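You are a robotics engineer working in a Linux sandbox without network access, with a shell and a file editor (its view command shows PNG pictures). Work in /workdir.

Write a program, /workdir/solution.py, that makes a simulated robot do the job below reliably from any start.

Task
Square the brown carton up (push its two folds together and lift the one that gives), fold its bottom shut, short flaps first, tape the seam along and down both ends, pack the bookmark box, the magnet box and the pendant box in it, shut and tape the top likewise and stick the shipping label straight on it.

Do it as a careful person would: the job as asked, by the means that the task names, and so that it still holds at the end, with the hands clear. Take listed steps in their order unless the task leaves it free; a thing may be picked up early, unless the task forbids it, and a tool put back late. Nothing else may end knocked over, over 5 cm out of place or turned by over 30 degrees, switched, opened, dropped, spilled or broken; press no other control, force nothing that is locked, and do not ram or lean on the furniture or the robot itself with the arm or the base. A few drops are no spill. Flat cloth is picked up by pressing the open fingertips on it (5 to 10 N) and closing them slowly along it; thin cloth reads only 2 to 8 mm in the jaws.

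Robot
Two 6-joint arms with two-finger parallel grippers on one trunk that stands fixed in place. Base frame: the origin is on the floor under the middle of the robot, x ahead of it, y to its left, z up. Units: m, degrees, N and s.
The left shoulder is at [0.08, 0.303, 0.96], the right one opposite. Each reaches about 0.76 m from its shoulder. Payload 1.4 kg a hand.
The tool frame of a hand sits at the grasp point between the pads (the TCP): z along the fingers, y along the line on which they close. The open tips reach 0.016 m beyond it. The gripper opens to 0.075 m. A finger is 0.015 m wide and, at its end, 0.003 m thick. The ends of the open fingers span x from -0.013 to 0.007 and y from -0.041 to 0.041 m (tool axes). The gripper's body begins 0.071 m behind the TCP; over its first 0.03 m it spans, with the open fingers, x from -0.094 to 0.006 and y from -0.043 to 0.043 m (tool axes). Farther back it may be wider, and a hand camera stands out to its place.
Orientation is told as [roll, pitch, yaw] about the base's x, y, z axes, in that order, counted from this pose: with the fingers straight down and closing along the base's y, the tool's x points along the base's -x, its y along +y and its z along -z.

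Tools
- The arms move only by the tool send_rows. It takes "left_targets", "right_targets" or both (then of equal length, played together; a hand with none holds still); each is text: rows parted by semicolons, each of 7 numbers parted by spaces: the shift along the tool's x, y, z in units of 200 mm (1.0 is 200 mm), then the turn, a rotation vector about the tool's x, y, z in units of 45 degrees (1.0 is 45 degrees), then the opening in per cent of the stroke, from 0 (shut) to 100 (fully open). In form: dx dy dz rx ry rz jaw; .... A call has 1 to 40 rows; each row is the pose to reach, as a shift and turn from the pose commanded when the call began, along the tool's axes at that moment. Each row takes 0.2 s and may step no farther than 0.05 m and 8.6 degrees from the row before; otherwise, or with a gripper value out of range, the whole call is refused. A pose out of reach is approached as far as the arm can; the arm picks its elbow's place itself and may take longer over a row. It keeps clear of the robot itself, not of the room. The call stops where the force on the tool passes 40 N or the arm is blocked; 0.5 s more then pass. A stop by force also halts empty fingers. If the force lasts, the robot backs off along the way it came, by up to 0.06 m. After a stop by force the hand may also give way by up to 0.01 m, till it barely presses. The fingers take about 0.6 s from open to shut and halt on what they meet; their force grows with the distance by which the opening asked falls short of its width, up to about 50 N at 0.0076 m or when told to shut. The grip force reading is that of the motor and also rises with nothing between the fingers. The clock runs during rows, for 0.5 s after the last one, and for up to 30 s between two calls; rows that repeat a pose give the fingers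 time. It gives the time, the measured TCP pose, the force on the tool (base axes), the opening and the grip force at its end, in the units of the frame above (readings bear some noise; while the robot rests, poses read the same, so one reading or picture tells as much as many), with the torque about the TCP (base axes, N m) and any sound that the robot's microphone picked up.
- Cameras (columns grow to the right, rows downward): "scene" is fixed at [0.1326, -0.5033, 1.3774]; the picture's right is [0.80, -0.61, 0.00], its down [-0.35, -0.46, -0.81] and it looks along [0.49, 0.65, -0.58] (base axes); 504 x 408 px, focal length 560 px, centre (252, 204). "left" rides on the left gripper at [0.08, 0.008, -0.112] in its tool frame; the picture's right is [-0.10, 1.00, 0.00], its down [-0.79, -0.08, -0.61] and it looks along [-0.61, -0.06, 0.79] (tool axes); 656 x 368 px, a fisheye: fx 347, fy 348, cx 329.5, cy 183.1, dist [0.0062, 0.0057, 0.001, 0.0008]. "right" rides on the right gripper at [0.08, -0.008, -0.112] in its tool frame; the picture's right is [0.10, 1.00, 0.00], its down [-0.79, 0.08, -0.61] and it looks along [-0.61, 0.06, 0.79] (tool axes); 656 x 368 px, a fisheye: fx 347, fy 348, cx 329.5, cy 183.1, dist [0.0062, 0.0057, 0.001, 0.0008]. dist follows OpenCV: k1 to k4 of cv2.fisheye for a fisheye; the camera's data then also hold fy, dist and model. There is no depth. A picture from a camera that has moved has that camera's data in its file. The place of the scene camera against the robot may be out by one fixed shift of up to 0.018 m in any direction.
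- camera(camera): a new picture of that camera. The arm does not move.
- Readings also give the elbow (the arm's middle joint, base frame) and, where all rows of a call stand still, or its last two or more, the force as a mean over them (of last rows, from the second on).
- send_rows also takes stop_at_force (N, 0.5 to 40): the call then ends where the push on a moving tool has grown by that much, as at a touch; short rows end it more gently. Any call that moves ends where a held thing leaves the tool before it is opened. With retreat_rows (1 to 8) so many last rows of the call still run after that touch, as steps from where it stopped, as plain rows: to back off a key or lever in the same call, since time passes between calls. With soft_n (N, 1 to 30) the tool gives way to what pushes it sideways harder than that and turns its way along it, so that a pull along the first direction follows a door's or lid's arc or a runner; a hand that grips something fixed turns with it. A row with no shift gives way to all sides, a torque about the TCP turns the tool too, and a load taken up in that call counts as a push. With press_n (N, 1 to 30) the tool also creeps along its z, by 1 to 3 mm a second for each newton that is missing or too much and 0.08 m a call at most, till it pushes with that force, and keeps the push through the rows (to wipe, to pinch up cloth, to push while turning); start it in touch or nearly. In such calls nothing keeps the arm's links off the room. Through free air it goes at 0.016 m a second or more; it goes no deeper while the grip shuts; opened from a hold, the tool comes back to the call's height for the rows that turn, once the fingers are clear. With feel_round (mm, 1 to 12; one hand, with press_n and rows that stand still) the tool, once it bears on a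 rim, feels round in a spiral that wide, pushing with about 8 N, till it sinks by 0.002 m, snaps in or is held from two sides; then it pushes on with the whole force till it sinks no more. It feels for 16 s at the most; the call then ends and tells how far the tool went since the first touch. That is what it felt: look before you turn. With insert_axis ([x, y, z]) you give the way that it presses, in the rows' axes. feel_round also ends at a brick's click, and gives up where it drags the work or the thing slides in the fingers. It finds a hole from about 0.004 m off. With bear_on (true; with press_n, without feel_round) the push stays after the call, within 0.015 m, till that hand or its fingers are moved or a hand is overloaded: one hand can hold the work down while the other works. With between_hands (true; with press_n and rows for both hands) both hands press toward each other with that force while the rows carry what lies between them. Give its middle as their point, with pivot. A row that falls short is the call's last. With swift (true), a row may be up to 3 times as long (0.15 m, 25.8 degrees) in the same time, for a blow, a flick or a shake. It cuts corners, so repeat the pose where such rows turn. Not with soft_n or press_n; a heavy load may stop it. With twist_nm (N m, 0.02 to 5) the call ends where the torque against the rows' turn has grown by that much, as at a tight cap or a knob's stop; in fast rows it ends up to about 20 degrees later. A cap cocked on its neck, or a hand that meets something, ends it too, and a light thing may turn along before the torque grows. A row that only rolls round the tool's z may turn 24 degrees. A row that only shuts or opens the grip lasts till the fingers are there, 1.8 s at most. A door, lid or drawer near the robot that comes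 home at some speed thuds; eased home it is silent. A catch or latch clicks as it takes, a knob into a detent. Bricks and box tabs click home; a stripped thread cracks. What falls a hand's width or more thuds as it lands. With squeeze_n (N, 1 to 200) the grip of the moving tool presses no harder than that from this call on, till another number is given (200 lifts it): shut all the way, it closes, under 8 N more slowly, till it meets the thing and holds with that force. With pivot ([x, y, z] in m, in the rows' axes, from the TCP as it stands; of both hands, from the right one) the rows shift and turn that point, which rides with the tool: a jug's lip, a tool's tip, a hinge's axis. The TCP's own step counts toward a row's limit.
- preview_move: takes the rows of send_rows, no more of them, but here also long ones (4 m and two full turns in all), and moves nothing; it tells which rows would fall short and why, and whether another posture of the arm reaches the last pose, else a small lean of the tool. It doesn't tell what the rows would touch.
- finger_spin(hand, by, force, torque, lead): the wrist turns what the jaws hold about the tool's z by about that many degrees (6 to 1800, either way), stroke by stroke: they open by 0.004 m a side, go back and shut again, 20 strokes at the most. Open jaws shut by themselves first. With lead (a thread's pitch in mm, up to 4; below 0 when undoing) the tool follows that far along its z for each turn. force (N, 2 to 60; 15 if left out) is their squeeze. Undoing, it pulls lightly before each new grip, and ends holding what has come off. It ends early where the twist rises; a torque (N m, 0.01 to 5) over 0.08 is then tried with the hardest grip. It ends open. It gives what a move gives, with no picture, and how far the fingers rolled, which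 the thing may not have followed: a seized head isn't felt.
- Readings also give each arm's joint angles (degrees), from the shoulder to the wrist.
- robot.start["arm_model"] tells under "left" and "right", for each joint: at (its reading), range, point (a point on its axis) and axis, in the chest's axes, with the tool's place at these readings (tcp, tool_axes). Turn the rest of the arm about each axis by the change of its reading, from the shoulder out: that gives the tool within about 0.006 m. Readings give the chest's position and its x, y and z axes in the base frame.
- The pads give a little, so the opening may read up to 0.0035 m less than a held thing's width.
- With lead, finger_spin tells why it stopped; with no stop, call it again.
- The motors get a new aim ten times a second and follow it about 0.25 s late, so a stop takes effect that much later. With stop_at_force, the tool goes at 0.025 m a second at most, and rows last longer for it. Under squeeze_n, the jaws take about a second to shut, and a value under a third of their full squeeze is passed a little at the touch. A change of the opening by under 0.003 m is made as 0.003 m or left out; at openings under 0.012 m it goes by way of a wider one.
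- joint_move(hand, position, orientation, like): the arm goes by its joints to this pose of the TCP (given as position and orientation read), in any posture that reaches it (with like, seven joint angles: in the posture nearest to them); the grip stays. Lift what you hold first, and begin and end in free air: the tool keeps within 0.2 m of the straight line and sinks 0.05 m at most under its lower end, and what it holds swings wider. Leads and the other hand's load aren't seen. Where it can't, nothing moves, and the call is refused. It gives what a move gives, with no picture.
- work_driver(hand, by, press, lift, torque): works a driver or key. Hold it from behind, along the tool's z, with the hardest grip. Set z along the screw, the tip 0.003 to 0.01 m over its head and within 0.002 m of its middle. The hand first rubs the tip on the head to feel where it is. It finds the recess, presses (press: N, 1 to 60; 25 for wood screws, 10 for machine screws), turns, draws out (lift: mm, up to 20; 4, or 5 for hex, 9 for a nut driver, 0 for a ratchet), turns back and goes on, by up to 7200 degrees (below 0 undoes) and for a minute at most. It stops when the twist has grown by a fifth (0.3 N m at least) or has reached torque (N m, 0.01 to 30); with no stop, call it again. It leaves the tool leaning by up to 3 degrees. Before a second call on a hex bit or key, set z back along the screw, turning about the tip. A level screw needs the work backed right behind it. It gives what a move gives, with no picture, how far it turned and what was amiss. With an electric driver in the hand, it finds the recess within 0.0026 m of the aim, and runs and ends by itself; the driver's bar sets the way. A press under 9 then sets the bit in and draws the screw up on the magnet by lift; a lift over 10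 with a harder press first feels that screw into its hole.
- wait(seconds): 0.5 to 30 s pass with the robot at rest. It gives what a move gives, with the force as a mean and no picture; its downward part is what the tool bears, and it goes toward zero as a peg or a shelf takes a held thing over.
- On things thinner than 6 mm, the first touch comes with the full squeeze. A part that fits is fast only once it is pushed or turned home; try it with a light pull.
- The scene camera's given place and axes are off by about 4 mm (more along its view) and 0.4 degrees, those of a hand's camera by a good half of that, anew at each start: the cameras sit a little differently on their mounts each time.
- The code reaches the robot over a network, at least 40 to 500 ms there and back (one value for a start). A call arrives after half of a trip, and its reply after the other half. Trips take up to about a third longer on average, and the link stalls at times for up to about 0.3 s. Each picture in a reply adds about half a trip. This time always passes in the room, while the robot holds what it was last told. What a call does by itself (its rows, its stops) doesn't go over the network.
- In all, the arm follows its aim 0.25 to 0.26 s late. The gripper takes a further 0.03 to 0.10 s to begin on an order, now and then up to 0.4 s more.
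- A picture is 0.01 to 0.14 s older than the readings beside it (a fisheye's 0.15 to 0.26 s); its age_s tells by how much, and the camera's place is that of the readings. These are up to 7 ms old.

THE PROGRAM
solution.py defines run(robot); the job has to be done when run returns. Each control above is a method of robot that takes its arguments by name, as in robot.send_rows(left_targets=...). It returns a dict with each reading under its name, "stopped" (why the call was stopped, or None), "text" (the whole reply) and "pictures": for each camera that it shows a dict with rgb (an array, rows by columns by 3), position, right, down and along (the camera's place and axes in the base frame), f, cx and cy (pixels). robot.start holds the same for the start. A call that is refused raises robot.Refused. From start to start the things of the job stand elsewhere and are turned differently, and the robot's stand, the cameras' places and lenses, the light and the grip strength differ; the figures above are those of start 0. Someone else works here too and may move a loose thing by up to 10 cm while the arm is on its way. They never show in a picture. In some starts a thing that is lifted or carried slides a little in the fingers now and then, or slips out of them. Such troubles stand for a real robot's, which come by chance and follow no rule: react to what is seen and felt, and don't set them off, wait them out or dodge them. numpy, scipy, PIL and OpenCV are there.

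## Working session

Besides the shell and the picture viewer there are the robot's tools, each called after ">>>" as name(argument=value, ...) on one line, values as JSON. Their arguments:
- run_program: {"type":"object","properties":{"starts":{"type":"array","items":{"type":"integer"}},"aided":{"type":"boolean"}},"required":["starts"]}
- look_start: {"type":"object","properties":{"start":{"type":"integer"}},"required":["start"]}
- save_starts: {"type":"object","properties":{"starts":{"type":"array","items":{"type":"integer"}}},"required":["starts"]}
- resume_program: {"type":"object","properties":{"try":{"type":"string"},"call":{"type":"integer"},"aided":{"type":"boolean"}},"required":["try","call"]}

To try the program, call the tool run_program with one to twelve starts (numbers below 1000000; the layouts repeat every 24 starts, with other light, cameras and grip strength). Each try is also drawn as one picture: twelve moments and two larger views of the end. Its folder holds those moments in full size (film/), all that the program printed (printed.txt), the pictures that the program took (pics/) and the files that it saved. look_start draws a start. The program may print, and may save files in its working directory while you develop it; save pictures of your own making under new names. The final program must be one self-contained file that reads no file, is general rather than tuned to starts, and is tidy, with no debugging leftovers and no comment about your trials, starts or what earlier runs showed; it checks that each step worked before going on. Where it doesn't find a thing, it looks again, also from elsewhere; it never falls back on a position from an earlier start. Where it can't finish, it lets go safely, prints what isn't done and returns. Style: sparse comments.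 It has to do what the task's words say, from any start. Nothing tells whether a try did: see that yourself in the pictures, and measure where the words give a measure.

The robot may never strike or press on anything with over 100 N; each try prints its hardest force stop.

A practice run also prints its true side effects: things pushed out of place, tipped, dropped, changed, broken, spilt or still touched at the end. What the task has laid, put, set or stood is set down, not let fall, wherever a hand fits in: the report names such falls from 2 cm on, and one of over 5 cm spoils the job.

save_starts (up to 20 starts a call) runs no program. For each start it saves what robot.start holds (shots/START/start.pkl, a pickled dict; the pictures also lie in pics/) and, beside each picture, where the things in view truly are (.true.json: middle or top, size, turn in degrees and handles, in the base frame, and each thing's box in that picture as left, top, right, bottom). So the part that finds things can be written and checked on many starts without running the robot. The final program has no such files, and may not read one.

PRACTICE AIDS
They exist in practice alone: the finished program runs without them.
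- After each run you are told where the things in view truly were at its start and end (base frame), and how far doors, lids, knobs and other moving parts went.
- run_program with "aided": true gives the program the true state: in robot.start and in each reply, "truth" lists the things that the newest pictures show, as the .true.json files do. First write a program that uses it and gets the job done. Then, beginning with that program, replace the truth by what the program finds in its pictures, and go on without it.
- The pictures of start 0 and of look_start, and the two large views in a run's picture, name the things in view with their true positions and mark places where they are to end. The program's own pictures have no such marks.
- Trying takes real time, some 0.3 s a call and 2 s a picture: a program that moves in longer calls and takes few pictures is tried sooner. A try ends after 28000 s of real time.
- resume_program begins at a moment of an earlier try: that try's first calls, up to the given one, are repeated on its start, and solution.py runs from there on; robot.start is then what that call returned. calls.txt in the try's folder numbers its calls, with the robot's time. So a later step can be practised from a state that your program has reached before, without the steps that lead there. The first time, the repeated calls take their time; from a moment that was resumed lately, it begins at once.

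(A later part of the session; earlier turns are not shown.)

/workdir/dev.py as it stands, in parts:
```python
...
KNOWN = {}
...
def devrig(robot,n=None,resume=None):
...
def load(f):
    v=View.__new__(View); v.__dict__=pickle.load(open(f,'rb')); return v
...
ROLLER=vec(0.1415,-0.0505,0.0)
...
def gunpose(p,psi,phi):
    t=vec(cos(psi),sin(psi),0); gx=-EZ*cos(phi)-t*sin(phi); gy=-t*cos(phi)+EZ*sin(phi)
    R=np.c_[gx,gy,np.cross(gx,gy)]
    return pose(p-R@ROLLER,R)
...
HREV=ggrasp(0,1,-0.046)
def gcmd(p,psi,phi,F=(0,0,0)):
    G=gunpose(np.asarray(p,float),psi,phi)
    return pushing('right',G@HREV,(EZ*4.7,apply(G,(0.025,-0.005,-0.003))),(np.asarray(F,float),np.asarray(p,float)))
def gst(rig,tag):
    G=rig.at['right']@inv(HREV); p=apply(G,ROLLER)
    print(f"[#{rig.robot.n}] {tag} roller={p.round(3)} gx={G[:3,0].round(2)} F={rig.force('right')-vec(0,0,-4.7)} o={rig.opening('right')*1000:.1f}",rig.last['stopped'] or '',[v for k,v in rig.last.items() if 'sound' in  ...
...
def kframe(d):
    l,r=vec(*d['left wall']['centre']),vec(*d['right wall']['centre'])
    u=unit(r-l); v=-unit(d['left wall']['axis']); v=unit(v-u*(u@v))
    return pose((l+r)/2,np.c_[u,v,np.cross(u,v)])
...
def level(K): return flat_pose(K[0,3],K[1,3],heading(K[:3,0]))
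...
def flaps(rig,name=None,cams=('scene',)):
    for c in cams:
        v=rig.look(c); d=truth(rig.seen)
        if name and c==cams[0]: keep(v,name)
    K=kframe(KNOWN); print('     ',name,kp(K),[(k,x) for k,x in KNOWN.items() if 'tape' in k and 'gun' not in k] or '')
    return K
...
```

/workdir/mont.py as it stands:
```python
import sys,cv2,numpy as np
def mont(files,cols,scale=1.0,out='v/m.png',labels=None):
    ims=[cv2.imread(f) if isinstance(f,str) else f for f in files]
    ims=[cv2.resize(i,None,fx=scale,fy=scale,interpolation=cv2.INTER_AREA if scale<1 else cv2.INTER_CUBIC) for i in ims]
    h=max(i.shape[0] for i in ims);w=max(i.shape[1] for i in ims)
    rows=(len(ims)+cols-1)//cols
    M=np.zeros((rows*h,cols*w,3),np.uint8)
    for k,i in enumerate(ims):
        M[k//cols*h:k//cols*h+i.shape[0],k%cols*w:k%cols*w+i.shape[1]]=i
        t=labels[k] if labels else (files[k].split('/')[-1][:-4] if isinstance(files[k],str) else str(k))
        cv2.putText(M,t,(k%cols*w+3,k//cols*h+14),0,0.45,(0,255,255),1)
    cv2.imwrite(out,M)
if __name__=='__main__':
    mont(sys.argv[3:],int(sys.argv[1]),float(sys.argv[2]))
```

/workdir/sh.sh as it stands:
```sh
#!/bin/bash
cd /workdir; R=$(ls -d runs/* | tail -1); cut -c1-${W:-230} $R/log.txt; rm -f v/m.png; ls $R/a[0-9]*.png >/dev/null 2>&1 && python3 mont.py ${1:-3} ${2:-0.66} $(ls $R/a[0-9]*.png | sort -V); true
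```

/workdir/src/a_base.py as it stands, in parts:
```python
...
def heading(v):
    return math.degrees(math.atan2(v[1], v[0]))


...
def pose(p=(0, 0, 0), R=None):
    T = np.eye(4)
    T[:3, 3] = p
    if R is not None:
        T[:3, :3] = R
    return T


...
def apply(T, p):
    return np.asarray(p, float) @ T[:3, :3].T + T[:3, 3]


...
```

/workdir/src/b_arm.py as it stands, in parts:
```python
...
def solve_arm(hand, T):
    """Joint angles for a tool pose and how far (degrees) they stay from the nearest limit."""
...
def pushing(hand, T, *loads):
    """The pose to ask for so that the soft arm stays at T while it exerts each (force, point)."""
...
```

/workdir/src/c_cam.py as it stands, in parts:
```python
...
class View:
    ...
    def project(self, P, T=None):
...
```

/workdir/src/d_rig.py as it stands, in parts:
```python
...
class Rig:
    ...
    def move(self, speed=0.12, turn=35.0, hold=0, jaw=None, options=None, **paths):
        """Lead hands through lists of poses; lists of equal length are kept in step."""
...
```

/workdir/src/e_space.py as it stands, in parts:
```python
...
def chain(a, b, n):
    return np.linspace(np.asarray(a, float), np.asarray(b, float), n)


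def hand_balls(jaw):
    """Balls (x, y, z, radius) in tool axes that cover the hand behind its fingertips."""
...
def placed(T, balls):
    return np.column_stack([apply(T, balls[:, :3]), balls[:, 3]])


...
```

>>> resume_program(try="044_start1", call=169, aided=true)

```text
start 1: the program ran to its end; ended at 337 s after 21 calls; force stops 0; side effects: order gun is still touched; picture: runs/045_start1/film.png
truly, at the start (base frame, m): brown carton middle [0.359, -0.075, 0.742], turned -83.0 degrees; bookmark box middle [0.398, 0.344, 0.751], turned 74.0 degrees; brown carton inside top [0.315, -0.081, 0.818], turned -83.0 degrees; magnet box middle [0.403, 0.149, 0.755], turned -177.0 degrees; pendant box middle [0.579, -0.071, 0.757], turned 59.0 degrees; shipping label middle [0.54, 0.128, 0.815], turned -110.0 degrees; brown carton left bottom flap middle [0.27, -0.051, 0.748], turned to 0.0 degrees (shut 90.0, open 0.0); brown carton left wall middle [0.354, -0.04, 0.748], turned to 2.0 degrees (shut 90.0, open 0.0); brown carton front bottom flap middle [0.271, -0.087, 0.742], turned to 0.0 degrees (shut 90.0, open 0.0); brown carton back wall middle [0.378, -0.224, 0.751], turned to 178.0 degrees (shut 90.0, open 0.0); brown carton back bottom flap middle [0.29, -0.235, 0.751], turned to 0.0 degrees (shut 90.0, open 0.0); brown carton left top flap middle [0.439, -0.03, 0.748], turned to 0.0 degrees (shut 90.0, open 0.0); brown carton front top flap middle [0.447, -0.064, 0.742], turned to 0.0 degrees (shut 90.0, open 0.0); brown carton right bottom flap middle [0.298, -0.27, 0.744], turned to -0.0 degrees (shut 90.0, open 0.0); brown carton right wall middle [0.383, -0.259, 0.744], turned to 2.0 degrees (shut 90.0, open 0.0);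 brown carton back top flap middle [0.466, -0.212, 0.751], turned to 0.0 degrees (shut 90.0, open 0.0)
truly, at the end (base frame, m): brown carton middle [0.329, -0.12, 0.866], turned -68.0 degrees; bookmark box middle [0.398, 0.344, 0.751], turned 74.0 degrees; brown carton inside top [0.4, -0.092, 0.911], turned -68.0 degrees; magnet box middle [0.403, 0.149, 0.755], turned -177.0 degrees; pendant box middle [0.579, -0.071, 0.757], turned 59.0 degrees; shipping label middle [0.54, 0.128, 0.815], turned -110.0 degrees; red tape gun middle [0.324, 0.111, 1.113], turned -62.0 degrees; label feeder middle [0.564, 0.119, 0.777], turned -110.0 degrees; brown carton left bottom flap middle [0.372, -0.024, 0.913], turned to 90.0 degrees (shut 90.0, open 0.0); brown carton left wall middle [0.358, 0.012, 0.866], turned to 89.6 degrees (shut 90.0, open 0.0); brown carton back wall middle [0.471, -0.064, 0.866], turned to 90.4 degrees (shut 90.0, open 0.0); brown carton back bottom flap middle [0.436, -0.078, 0.917], turned to 90.2 degrees (shut 90.0, open 0.0); brown carton front bottom flap middle [0.364, -0.106, 0.917], turned to 90.3 degrees (shut 90.0, open 0.0); brown carton left top flap middle [0.359, 0.011, 0.782], turned to 1.2 degrees (shut 90.0, open 0.0); brown carton back top flap middle [0.471, -0.064, 0.778], turned to 0.8 degrees (shut 90.0, open 0.0); brown carton right bottom flap middle [0.428, -0.16, 0.913], turned to 90.0 degrees (shut 90.0, open 0.0)
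truly, parts that move: brown carton left bottom flap turns from 90 (shut) to 0 (open) degrees: 0 at the start, 0 to 90 on the way, 90 at the end; brown carton left wall turns from 90 (shut) to 0 (open) degrees: 2 at the start, 2 to 89.6 on the way, 89.6 at the end; brown carton front bottom flap turns from 90 (shut) to 0 (open) degrees: 0 at the start, 0 to 90.3 on the way, 90.3 at the end; brown carton back wall turns from 90 (shut) to 0 (open) degrees: 178 at the start, 90.4 to 178 on the way, 90.4 at the end; brown carton back bottom flap turns from 90 (shut) to 0 (open) degrees: 0 at the start, 0 to 90.3 on the way, 90.2 at the end; brown carton left top flap turns from 90 (shut) to 0 (open) degrees: 0 at the start, 0 to 1.2 on the way, 1.2 at the end; brown carton front top flap turns from 90 (shut) to 0 (open) degrees: 0 at the start, 0 to 0.4 on the way, 0.4 at the end; brown carton right bottom flap turns from 90 (shut) to 0 (open) degrees: -0 at the start, -0 to 90 on the way, 90 at the end
```

```bash
cd /workdir && W=260 ./sh.sh 3 0.85
```

```text
[#170] lean roller=[0.36  0.01  0.927] gx=[ 0.36 -0.88 -0.33] F=[ 0.3 -0.9  5.1] o=21.8  []
     [-0.101  0.001  0.187] [0.7 0.5 0.2]      None c=[ 0.396 -0.084  0.866] yaw=-68 uz=0.00 vz=-1.00 kb=90 fb=90 lb=90 lW=90 rb=90 
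   !#172 {'left hand out of reach, approached as far as the arm can': 'row 36 (row 36: the arm would meet the other arm; short by 0.014 m and 4.0 degrees)', 'the left upper arm leant on something, up to 9 N': ''}
   !#173 {'left hand out of reach, approached as far as the arm can': 'row 1 (row 1: the arm would meet the other arm; short by 0.007 m and 0.0 degrees)', 'the left upper arm leant on something, up to 11 N': ''}
[#173 312s] hold | l p=[ 0.476 -0.121  1.074] e=[137. -34. 158.] 32.6d F=[-3.3  4.7 -1.6] o=0.0 | r p=[0.302 0.166 1.019] e=[ 0. -2. -3.] 3.1d F=[ 0.8 -1.8 -0.1] o=21.8
      a0 c=[ 0.396 -0.084  0.866] yaw=-68 uz=0.00 vz=-1.00 kb=90 fb=90 lb=90 lW=90 rb=90 
   !#175 {'the left upper arm leant on something, up to 14 N': '', 'stopped in row 2 (left hand)': 'the arm was blocked (upper arm on the other arm); the commanded pose is now the measured one'}
[#175] corner roller=[0.36  0.007 0.928] gx=[ 0.35 -0.88 -0.3 ] F=[0.5 1.6 2.8] o=21.8 stopped in row 2 (left hand): the arm was blocked (upper arm on the other arm); the commanded pose is now the measured one []
     [-0.099 -0.     0.188] [-0.8  1.5 -0.2]      None c=[ 0.396 -0.084  0.866] yaw=-68 uz=0.00 vz=-1.00 kb=90 fb=90 lb=90 lW=90 rb=90 
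   !#177 {'right hand out of reach, approached as far as the arm can': 'row 1 (row 1: the arm would meet the other arm; short by 0.006 m and 1.0 degrees)'}
[#177] wall roller=[0.359 0.008 0.928] gx=[ 0.35 -0.88 -0.3 ] F=[ 0.3 -1.5  3.9] o=21.8  []
     [-0.099 -0.     0.188] [-0.5  1.1  0.4]      None c=[ 0.396 -0.084  0.866] yaw=-68 uz=0.00 vz=-1.00 kb=90 fb=90 lb=90 lW=90 rb=90 
[#179] down roller=[0.363 0.001 0.925] gx=[ 0.37 -0.91 -0.18] F=[-0.9  0.7 10.2] o=21.8  []
     [-0.092  0.     0.185] [0.3 0.6 0.3]      a10 c=[ 0.396 -0.084  0.866] yaw=-68 uz=0.00 vz=-1.00 kb=90 fb=90 lb=90 lW=90 rb=90 
[#181] off roller=[0.348 0.057 0.886] gx=[ 0.4  -0.83 -0.39] F=[-0.7 -1.8  1.2] o=21.8  []
     [-0.149  0.007  0.146] [ 0.   0.8 -0.2]      None c=[ 0.4   -0.092  0.866] yaw=-68 uz=0.00 vz=-1.00 kb=90 fb=90 lb=90 lW=90 rb=90 
   !#183 {'right hand out of reach, approached as far as the arm can': 'row 1 (row 1: the arm would meet the other arm; short by 0.007 m and 0.0 degrees)'}
[#183] off roller=[0.348 0.057 0.886] gx=[ 0.4  -0.83 -0.39] F=[ 0.  -3.   0.9] o=21.8  []
     [-0.149  0.007  0.146] [-0.7  1.2  1.5]      a20 c=[ 0.4   -0.092  0.866] yaw=-68 uz=0.00 vz=-1.00 kb=90 fb=90 lb=90 lW=90 rb=90 
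   !#185 {'left hand out of reach, approached as far as the arm can': 'row 12 (row 12: the arm would meet the other arm; short by 0.004 m and 1.0 degrees)', 'the left upper arm leant on something, up to 6 N': ''}
   !#186 {'the left upper arm leant on something, up to 4 N': ''}
      a3 c=[ 0.4   -0.092  0.866] yaw=-68 uz=0.00 vz=-1.00 kb=90 fb=90 lb=90 lW=90 rb=90 
[#188] off roller=[0.341 0.068 0.969] gx=[ 0.24 -0.52 -0.82] F=[ 0.  -0.5 -0.5] o=21.8  []
     [-0.162  0.005  0.229] [-0.5 -0.5  0. ]      a40 c=[ 0.4   -0.092  0.866] yaw=-68 uz=0.00 vz=-1.00 kb=90 fb=90 lb=90 lW=90 rb=90 
      a41 c=[ 0.4   -0.092  0.866] yaw=-68 uz=0.00 vz=-1.00 kb=90 fb=90 lb=90 lW=90 rb=90 
```

View /workdir/v/m.png

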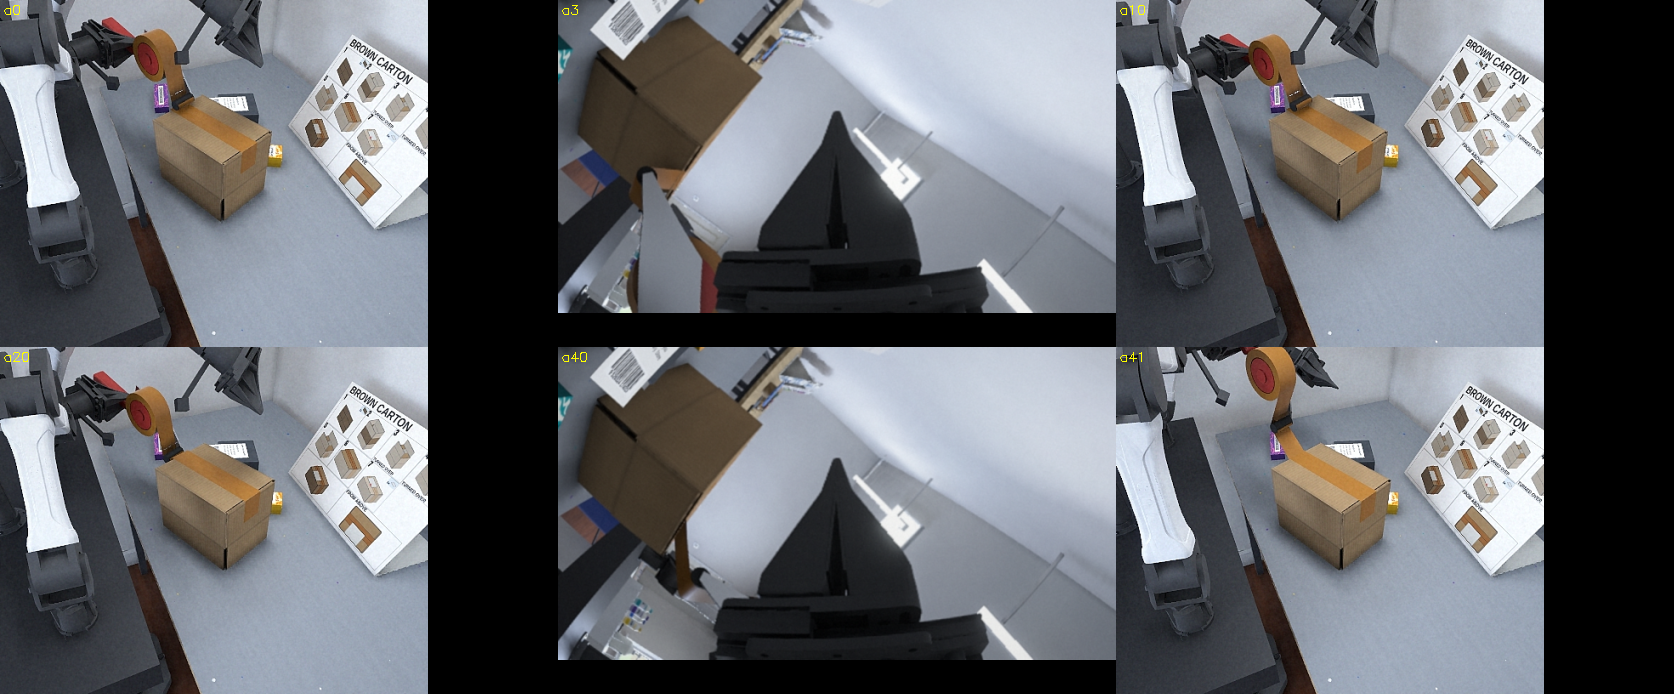

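```bash
cd /workdir
cat > solution.py <<'E'
import sys; sys.path.insert(0,'/workdir')
from dev import *
def run(robot):
    rig=devrig(robot,1,('045_start1',190))
    C=level(kframe(KNOWN)); u,v=C[:3,0],C[:3,1]; top=0.181; psi=heading(-u)
    P=lambda a,z:apply(C,(a,0,z))
    def step(tag,poses,name=None,cams=('left',),speed=0.04,**k):
        rig.move(right=poses,speed=speed,turn=20,hold=2,**k); gst(rig,tag); print('    ',apply(inv(C),apply(rig.at['right']@inv(HREV),ROLLER)).round(3),end='')
        for i,c in enumerate(cams): flaps(rig,name and f'a{name}{i}',(c,))
    step('a',[gcmd(P(-0.19,top+0.05),psi,15)],1)
    # resync the command after the out-of-reach rows
    e=rig.at['right']@inv(gunpose(P(-0.19,top+0.05),psi,15)@HREV); print(gap(e,np.eye(4)))
    rig.cmd['right']=pushing('right',rig.at['right'],(EZ*4.7,apply(rig.at['right']@inv(HREV),(0.025,-0.005,-0.003))))
    step('b',[gcmd(P(-0.17,top+0.03),psi,0)],2)
    step('c',[gcmd(P(-0.17,top+0.005),psi,-20)],3)
    step('d',[gcmd(P(-0.165,top-0.015),psi,-20)],4)
    step('e',[gcmd(P(-0.185,top-0.025),psi,-20)],5)
    step('f',[gcmd(P(-0.22,top-0.03),psi,-20)],6,('left','scene'))
E
```

```text
(no output)
```

>>> resume_program(try="045_start1", call=190, aided=true)

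```text
start 1: the program ran to its end; ended at 353 s after 13 calls; force stops 0; side effects: order gun is still touched; picture: runs/046_start1/film.png
truly, at the start (base frame, m): brown carton middle [0.359, -0.075, 0.742], turned -83.0 degrees; bookmark box middle [0.398, 0.344, 0.751], turned 74.0 degrees; brown carton inside top [0.315, -0.081, 0.818], turned -83.0 degrees; magnet box middle [0.403, 0.149, 0.755], turned -177.0 degrees; pendant box middle [0.579, -0.071, 0.757], turned 59.0 degrees; shipping label middle [0.54, 0.128, 0.815], turned -110.0 degrees; brown carton left bottom flap middle [0.27, -0.051, 0.748], turned to 0.0 degrees (shut 90.0, open 0.0); brown carton left wall middle [0.354, -0.04, 0.748], turned to 2.0 degrees (shut 90.0, open 0.0); brown carton front bottom flap middle [0.271, -0.087, 0.742], turned to 0.0 degrees (shut 90.0, open 0.0); brown carton back wall middle [0.378, -0.224, 0.751], turned to 178.0 degrees (shut 90.0, open 0.0); brown carton back bottom flap middle [0.29, -0.235, 0.751], turned to 0.0 degrees (shut 90.0, open 0.0); brown carton left top flap middle [0.439, -0.03, 0.748], turned to 0.0 degrees (shut 90.0, open 0.0); brown carton front top flap middle [0.447, -0.064, 0.742], turned to 0.0 degrees (shut 90.0, open 0.0); brown carton right bottom flap middle [0.298, -0.27, 0.744], turned to -0.0 degrees (shut 90.0, open 0.0); brown carton right wall middle [0.383, -0.259, 0.744], turned to 2.0 degrees (shut 90.0, open 0.0); brown carton back top flap middle [0.466, -0.212, 0.751], turned to 0.0 degrees (shut 90.0, open 0.0)
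truly, at the end (base frame, m): brown carton middle [0.329, -0.12, 0.866], turned -68.0 degrees; bookmark box middle [0.398, 0.344, 0.751], turned 74.0 degrees; brown carton inside top [0.4, -0.092, 0.911], turned -68.0 degrees; magnet box middle [0.403, 0.149, 0.755], turned -177.0 degrees; pendant box middle [0.579, -0.071, 0.757], turned 59.0 degrees; shipping label middle [0.54, 0.128, 0.815], turned -110.0 degrees; red tape gun middle [0.355, 0.024, 1.006], turned 110.0 degrees; brown carton left bottom flap middle [0.372, -0.024, 0.913], turned to 90.0 degrees (shut 90.0, open 0.0); brown carton left wall middle [0.358, 0.012, 0.866], turned to 89.6 degrees (shut 90.0, open 0.0); brown carton front bottom flap middle [0.364, -0.106, 0.917], turned to 90.3 degrees (shut 90.0, open 0.0); brown carton back bottom flap middle [0.436, -0.078, 0.917], turned to 90.2 degrees (shut 90.0, open 0.0); label feeder middle [0.564, 0.119, 0.777], turned -110.0 degrees; brown carton back wall middle [0.471, -0.064, 0.866], turned to 90.4 degrees (shut 90.0, open 0.0); brown carton right bottom flap middle [0.428, -0.16, 0.913], turned to 90.0 degrees (shut 90.0, open 0.0); brown carton left top flap middle [0.359, 0.011, 0.782], turned to 1.2 degrees (shut 90.0, open 0.0); brown carton right wall middle [0.442, -0.196, 0.866], turned to 89.6 degrees (shut 90.0, open 0.0)
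truly, parts that move: brown carton left bottom flap turns from 90 (shut) to 0 (open) degrees: 0 at the start, 0 to 90 on the way, 90 at the end; brown carton left wall turns from 90 (shut) to 0 (open) degrees: 2 at the start, 2 to 89.6 on the way, 89.6 at the end; brown carton front bottom flap turns from 90 (shut) to 0 (open) degrees: 0 at the start, 0 to 90.3 on the way, 90.3 at the end; brown carton back wall turns from 90 (shut) to 0 (open) degrees: 178 at the start, 90.4 to 178 on the way, 90.4 at the end; brown carton back bottom flap turns from 90 (shut) to 0 (open) degrees: 0 at the start, 0 to 90.3 on the way, 90.2 at the end; brown carton left top flap turns from 90 (shut) to 0 (open) degrees: 0 at the start, 0 to 1.2 on the way, 1.2 at the end; brown carton front top flap turns from 90 (shut) to 0 (open) degrees: 0 at the start, 0 to 0.4 on the way, 0.4 at the end; brown carton right bottom flap turns from 90 (shut) to 0 (open) degrees: -0 at the start, -0 to 90 on the way, 90 at the end
```

```bash
cd /workdir && cat > crop.py <<'E'
import cv2,numpy as np,sys,glob,re
R=sorted(glob.glob('/workdir/runs/*'))[-1]+'/'
x0,x1,y0,y1,s,n=map(float,sys.argv[1:7]); names=sys.argv[7:]
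f=lambda x:(np.clip(x/255.*1.5,0,1)**0.8*255).astype('uint8')
ims=[]
for k in names:
    im=cv2.resize(f(cv2.imread(R+k+'.png')[int(y0):int(y1),int(x0):int(x1)]),None,fx=s,fy=s,interpolation=cv2.INTER_CUBIC); cv2.putText(im,k,(3,14),0,0.5,(0,255,255)); ims.append(im)
n=int(n); ims+=[ims[0]*0]*(-len(ims)%n)
cv2.imwrite('/workdir/v/m.png',np.vstack([np.hstack(ims[i:i+n]) for i in range(0,len(ims),n)]))
E
cut -c1-250 $(ls -d runs/* | tail -1)/log.txt; python3 crop.py 20 290 30 290 1.8 3 a10 a20 a30 a40 a50 a60
```

```text
[#191] a roller=[0.358 0.032 0.986] gx=[ 0.07 -0.15 -0.99] F=[-0.5 -0.1 -1.5] o=21.8  []
     [-0.13   0.007  0.246]      a10 c=[ 0.4   -0.092  0.866] yaw=-68 uz=0.00 vz=-1.00 kb=90 fb=90 lb=90 lW=90 rb=90 
(0.028690043011566115, 6.434204316437174)
[#193] b roller=[0.332 0.064 0.95 ] gx=[-0.01 -0.   -1.  ] F=[ 0.4 -0.6  0.9] o=21.8  []
     [-0.171 -0.005  0.21 ]      a20 c=[ 0.4   -0.092  0.866] yaw=-68 uz=0.00 vz=-1.00 kb=90 fb=90 lb=90 lW=90 rb=90 
[#195] c roller=[0.334 0.063 0.922] gx=[-0.14  0.31 -0.94] F=[0.8 1.8 1.2] o=21.8  []
     [-0.168 -0.003  0.182]      a30 c=[ 0.4   -0.092  0.866] yaw=-68 uz=0.00 vz=-1.00 kb=90 fb=90 lb=90 lW=90 rb=90 
[#197] d roller=[0.335 0.058 0.905] gx=[-0.13  0.31 -0.94] F=[-1.1  0.4  2.4] o=21.8  []
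     [-0.163 -0.004  0.165]      a40 c=[ 0.4   -0.092  0.866] yaw=-68 uz=0.00 vz=-1.00 kb=90 fb=90 lb=90 lW=90 rb=90 
[#199] e roller=[0.328 0.081 0.899] gx=[-0.13  0.32 -0.94] F=[-0.1  0.2  2.8] o=21.8  []
     [-0.187 -0.002  0.159]      a50 c=[ 0.4   -0.092  0.866] yaw=-68 uz=0.00 vz=-1.00 kb=90 fb=90 lb=90 lW=90 rb=90 
   !#201 {'heard': 'snap'}
[#201] f roller=[0.314 0.111 0.89 ] gx=[-0.14  0.32 -0.94] F=[-0.6 -1.7 -0.4] o=21.8  ['snap']
     [-0.221 -0.004  0.15 ]      a60 c=[ 0.4   -0.092  0.866] yaw=-68 uz=0.00 vz=-1.00 kb=90 fb=90 lb=90 lW=90 rb=90 
      a61 c=[ 0.4   -0.092  0.866] yaw=-68 uz=0.00 vz=-1.00 kb=90 fb=90 lb=90 lW=90 rb=90 
```

View /workdir/v/m.png

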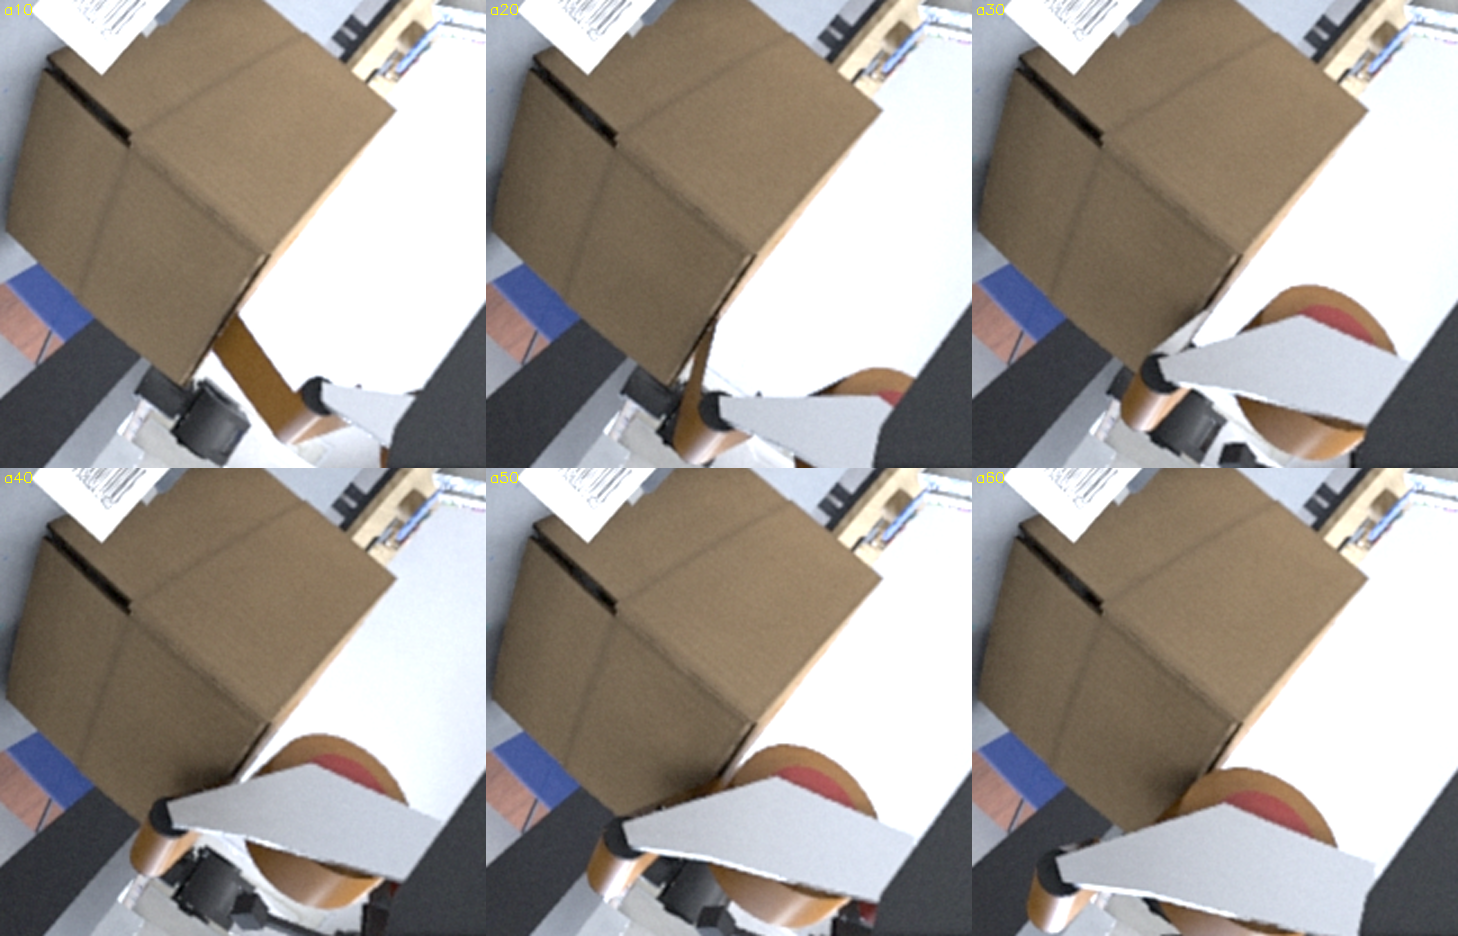

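```bash
cd /workdir && cat > solution.py <<'E'
import sys; sys.path.insert(0,'/workdir')
from dev import *
def run(robot):
    rig=devrig(robot,1,('046_start1',194))
    C=level(kframe(KNOWN)); u,v=C[:3,0],C[:3,1]; top=0.181; psi=heading(-u)
    P=lambda a,z:apply(C,(a,0,z))
    def step(tag,poses,name=None,cams=('left',),speed=0.04,**k):
        rig.move(right=poses,speed=speed,turn=20,hold=2,**k); gst(rig,tag); print('    ',apply(inv(C),apply(rig.at['right']@inv(HREV),ROLLER)).round(3))
        if name:
            for i,c in enumerate(cams): flaps(rig,name and f'a{name}{i}',(c,))
        return rig.last.get('heard')
    for i,a in enumerate((-0.19,-0.2,-0.21,-0.22,-0.235,-0.25,-0.27)):
        if step('pull',[gcmd(P(a,top+0.03+0.004*i),psi,0)]): break
    flaps(rig,'a1',('left',)); flaps(rig,'a2')
    step('up',[gcmd(P(-0.2,top+0.1),psi,0)],3,('left','scene'))
    step('back',[gcmd(P(0,top+0.1),psi,0)],4,('left','scene'),speed=0.1)
E
```

```text
(no output)
```

>>> resume_program(try="046_start1", call=194, aided=true)

```text
start 1: the program ran to its end; ended at 355 s after 11 calls; force stops 0; side effects: order gun is still touched; picture: runs/047_start1/film.png
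truly, at the start (base frame, m): brown carton middle [0.359, -0.075, 0.742], turned -83.0 degrees; bookmark box middle [0.398, 0.344, 0.751], turned 74.0 degrees; brown carton inside top [0.315, -0.081, 0.818], turned -83.0 degrees; magnet box middle [0.403, 0.149, 0.755], turned -177.0 degrees; pendant box middle [0.579, -0.071, 0.757], turned 59.0 degrees; shipping label middle [0.54, 0.128, 0.815], turned -110.0 degrees; brown carton left bottom flap middle [0.27, -0.051, 0.748], turned to 0.0 degrees (shut 90.0, open 0.0); brown carton left wall middle [0.354, -0.04, 0.748], turned to 2.0 degrees (shut 90.0, open 0.0); brown carton front bottom flap middle [0.271, -0.087, 0.742], turned to 0.0 degrees (shut 90.0, open 0.0); brown carton back wall middle [0.378, -0.224, 0.751], turned to 178.0 degrees (shut 90.0, open 0.0); brown carton back bottom flap middle [0.29, -0.235, 0.751], turned to 0.0 degrees (shut 90.0, open 0.0); brown carton left top flap middle [0.439, -0.03, 0.748], turned to 0.0 degrees (shut 90.0, open 0.0); brown carton front top flap middle [0.447, -0.064, 0.742], turned to 0.0 degrees (shut 90.0, open 0.0); brown carton right bottom flap middle [0.298, -0.27, 0.744], turned to -0.0 degrees (shut 90.0, open 0.0); brown carton right wall middle [0.383, -0.259, 0.744], turned to 2.0 degrees (shut 90.0, open 0.0); brown carton back top flap middle [0.466, -0.212, 0.751], turned to 0.0 degrees (shut 90.0, open 0.0)
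truly, at the end (base frame, m): brown carton middle [0.329, -0.12, 0.866], turned -68.0 degrees; bookmark box middle [0.398, 0.344, 0.751], turned 74.0 degrees; brown carton inside top [0.4, -0.092, 0.911], turned -68.0 degrees; magnet box middle [0.403, 0.149, 0.755], turned -177.0 degrees; pendant box middle [0.579, -0.071, 0.757], turned 59.0 degrees; shipping label middle [0.54, 0.128, 0.815], turned -110.0 degrees; red tape gun middle [0.422, -0.134, 1.166], turned -18.0 degrees; label feeder middle [0.564, 0.119, 0.777], turned -110.0 degrees; brown carton back bottom flap middle [0.436, -0.078, 0.917], turned to 90.2 degrees (shut 90.0, open 0.0); brown carton front bottom flap middle [0.364, -0.106, 0.917], turned to 90.3 degrees (shut 90.0, open 0.0); brown carton right bottom flap middle [0.428, -0.16, 0.913], turned to 90.0 degrees (shut 90.0, open 0.0); brown carton left wall middle [0.358, 0.012, 0.866], turned to 89.6 degrees (shut 90.0, open 0.0); brown carton left bottom flap middle [0.372, -0.024, 0.913], turned to 90.0 degrees (shut 90.0, open 0.0); brown carton back wall middle [0.471, -0.064, 0.866], turned to 90.4 degrees (shut 90.0, open 0.0); brown carton left top flap middle [0.359, 0.011, 0.782], turned to 1.2 degrees (shut 90.0, open 0.0); brown carton right wall middle [0.442, -0.196, 0.866], turned to 89.6 degrees (shut 90.0, open 0.0)
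truly, parts that move: brown carton left bottom flap turns from 90 (shut) to 0 (open) degrees: 0 at the start, 0 to 90 on the way, 90 at the end; brown carton left wall turns from 90 (shut) to 0 (open) degrees: 2 at the start, 2 to 89.6 on the way, 89.6 at the end; brown carton front bottom flap turns from 90 (shut) to 0 (open) degrees: 0 at the start, 0 to 90.3 on the way, 90.3 at the end; brown carton back wall turns from 90 (shut) to 0 (open) degrees: 178 at the start, 90.4 to 178 on the way, 90.4 at the end; brown carton back bottom flap turns from 90 (shut) to 0 (open) degrees: 0 at the start, 0 to 90.2 on the way, 90.2 at the end; brown carton left top flap turns from 90 (shut) to 0 (open) degrees: 0 at the start, 0 to 1.2 on the way, 1.2 at the end; brown carton front top flap turns from 90 (shut) to 0 (open) degrees: 0 at the start, 0 to 0 on the way, 0 at the end; brown carton right bottom flap turns from 90 (shut) to 0 (open) degrees: -0 at the start, -0 to 90 on the way, 90 at the end
```

```bash
cd /workdir && cut -c1-150 $(ls -d runs/* | tail -1)/log.txt; cp runs/046_start1/a61.png runs/047_start1/b61.png; python3 crop.py 20 330 0 290 1.5 4 a1 a30 a40 b61 a2 a31 a41
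```

```text
[#195] pull roller=[0.326 0.084 0.948] gx=[-0.01 -0.   -1.  ] F=[-0.9 -1.9 -1.2] o=21.8  []
     [-0.191 -0.003  0.208]
[#196] pull roller=[0.323 0.095 0.956] gx=[-0.    0.01 -1.  ] F=[-1.3 -2.2  0. ] o=21.8  []
     [-0.202 -0.001  0.216]
   !#197 {'heard': 'snap'}
[#197] pull roller=[0.32  0.106 0.961] gx=[ 0.    0.02 -1.  ] F=[-0.8 -2.3  1.2] o=21.8  ['snap']
     [-0.214 -0.     0.221]
      a1 c=[ 0.4   -0.092  0.866] yaw=-68 uz=0.00 vz=-1.00 kb=90 fb=90 lb=90 lW=90 rb=90 
      a2 c=[ 0.4   -0.092  0.866] yaw=-68 uz=0.00 vz=-1.00 kb=90 fb=90 lb=90 lW=90 rb=90 
[#200] up roller=[0.324 0.096 1.02 ] gx=[-0.    0.01 -1.  ] F=[-0.6  1.1  0.1] o=21.8  []
     [-0.203 -0.     0.28 ]
      a30 c=[ 0.4   -0.092  0.866] yaw=-68 uz=0.00 vz=-1.00 kb=90 fb=90 lb=90 lW=90 rb=90 
      a31 c=[ 0.4   -0.092  0.866] yaw=-68 uz=0.00 vz=-1.00 kb=90 fb=90 lb=90 lW=90 rb=90 
[#203] back roller=[ 0.403 -0.091  1.023] gx=[ 0.01  0.   -1.  ] F=[2.  1.2 2. ] o=21.8  []
     [0.    0.003 0.283]
      a40 c=[ 0.4   -0.092  0.866] yaw=-68 uz=0.00 vz=-1.00 kb=90 fb=90 lb=90 lW=90 rb=90 
      a41 c=[ 0.4   -0.092  0.866] yaw=-68 uz=0.00 vz=-1.00 kb=90 fb=90 lb=90 lW=90 rb=90 
```

View /workdir/v/m.png

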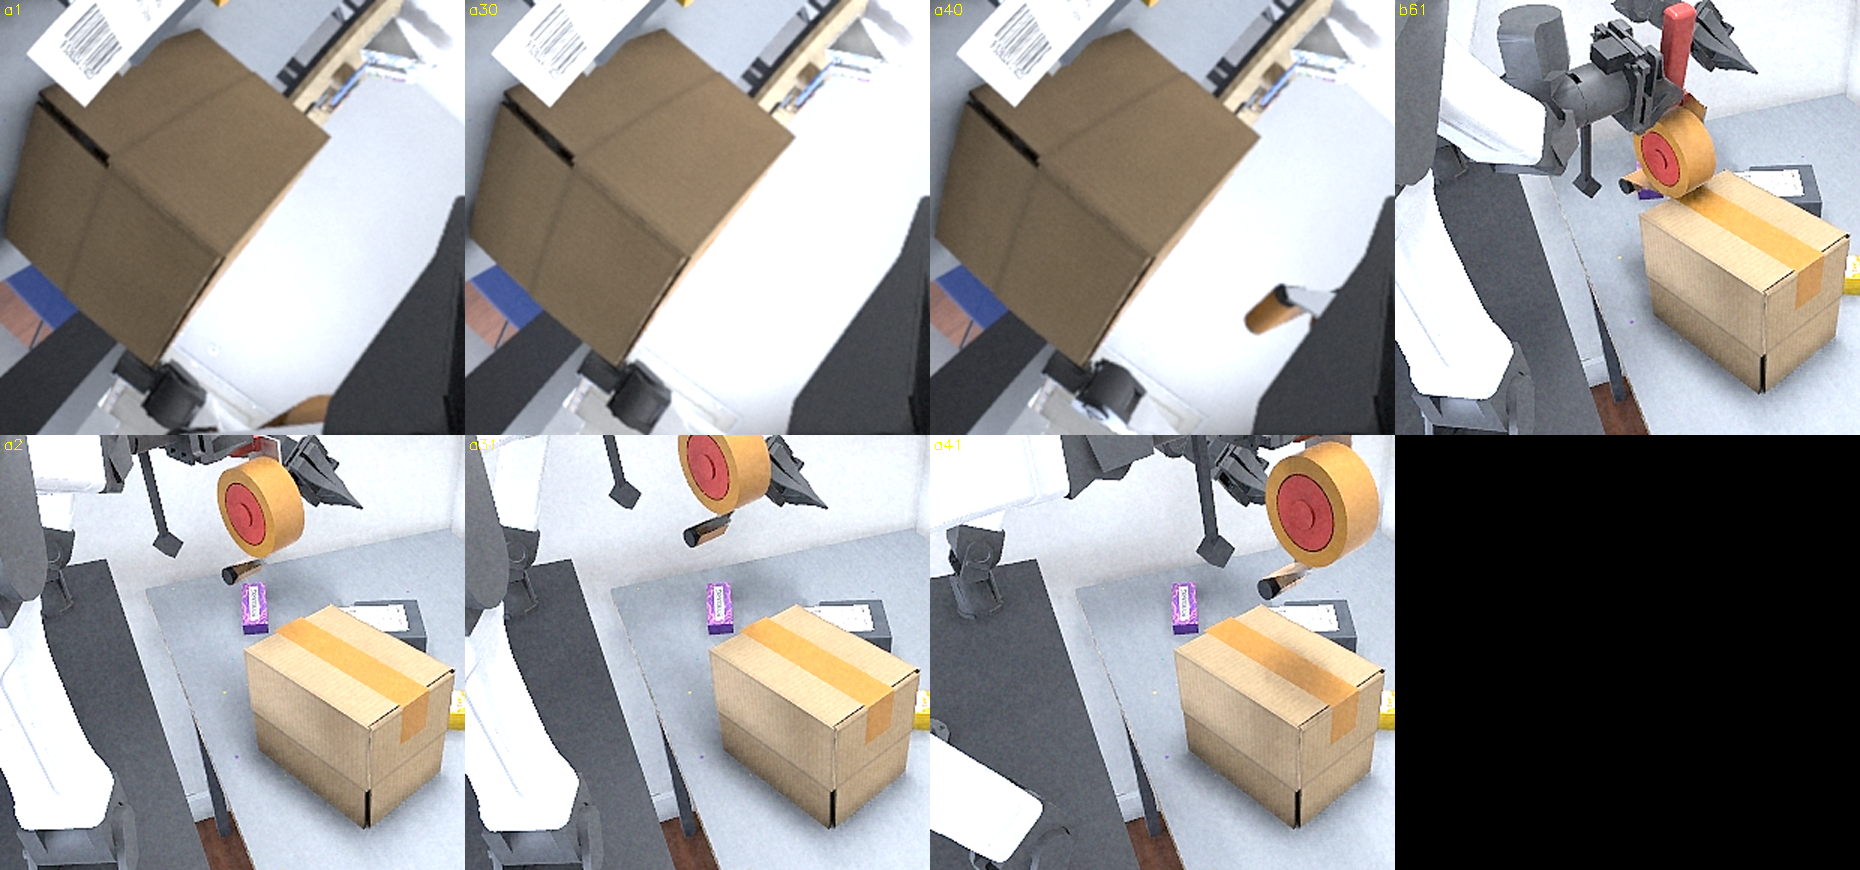

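```bash
cd /workdir
cat > t8.py <<'E'
from dev import *
def state(run,call):
    f=open(f'runs/{run}/states.pkl','rb')
    while True:
        k,s,kn=pickle.load(f)
        if k==call: return s
def links(hand,q):
    s=MIRROR[hand]; R=rot(EZ,s*q[0]); sh=vec(0.06,-0.3*s,SHOULDER_Z)+R@(0.02,0,0)
    U=pose(sh,R@rot(EY,q[1])); F=U@pose((0,0,UPPER),rot(EY,q[2]-90)); W=F@pose((0.245,0,0.06),rot(EY,q[3]-90))
    return U,F,W
def balls(h,T,jaw):
    U,F,W=links(h,solve_arm(h,T)[0])
    return np.vstack([placed(T,hand_balls(jaw)),placed(U,chain((0,0,0,0.05),(0,0,UPPER,0.05),6)),placed(F,chain((0,0,0.0,0.05),(0.0,0,0.06,0.045),2)),placed(F,chain((0.05,0,0.06,0.045),(0.245,0,0.06,0.04),5)),placed(W,chain((0.0,0,-0.074,0.035),(0.04,0,-0.074,0.035),2))])
ims=[]
for run,call,name in (('041_start1',147,'a5'),('041_start1',127,'a1'),('045_start1',174,'a0'),('047_start1',202,'a31')):
    v=load(f'runs/{run}/{name}.pkl'); s=state(run,call); k=1.7
    im=cv2.resize(v.rgb[...,::-1],None,fx=k,fy=k,interpolation=cv2.INTER_CUBIC); im=cv2.copyMakeBorder(im,150,0,120,0,0)
    for h in HANDS:
        for b in balls(h,s['at'][h],s['jaw'][h])[-15:]:
            d=(b[:3]-v.T[:3,3])@v.T[:3,2]
            if d>0.1: cv2.circle(im,tuple(int(x) for x in v.project(b[:3])*k+(120,150)),int(b[3]/d*v.f[0]*k),(0,255,0) if h=='left' else (0,0,255),1)
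    ims.append(im[:700,:760])
cv2.imwrite('v/m.png',np.vstack([np.hstack(ims[:2]),np.hstack(ims[2:])]))
E
python3 t8.py
```

```text
(no output)
```

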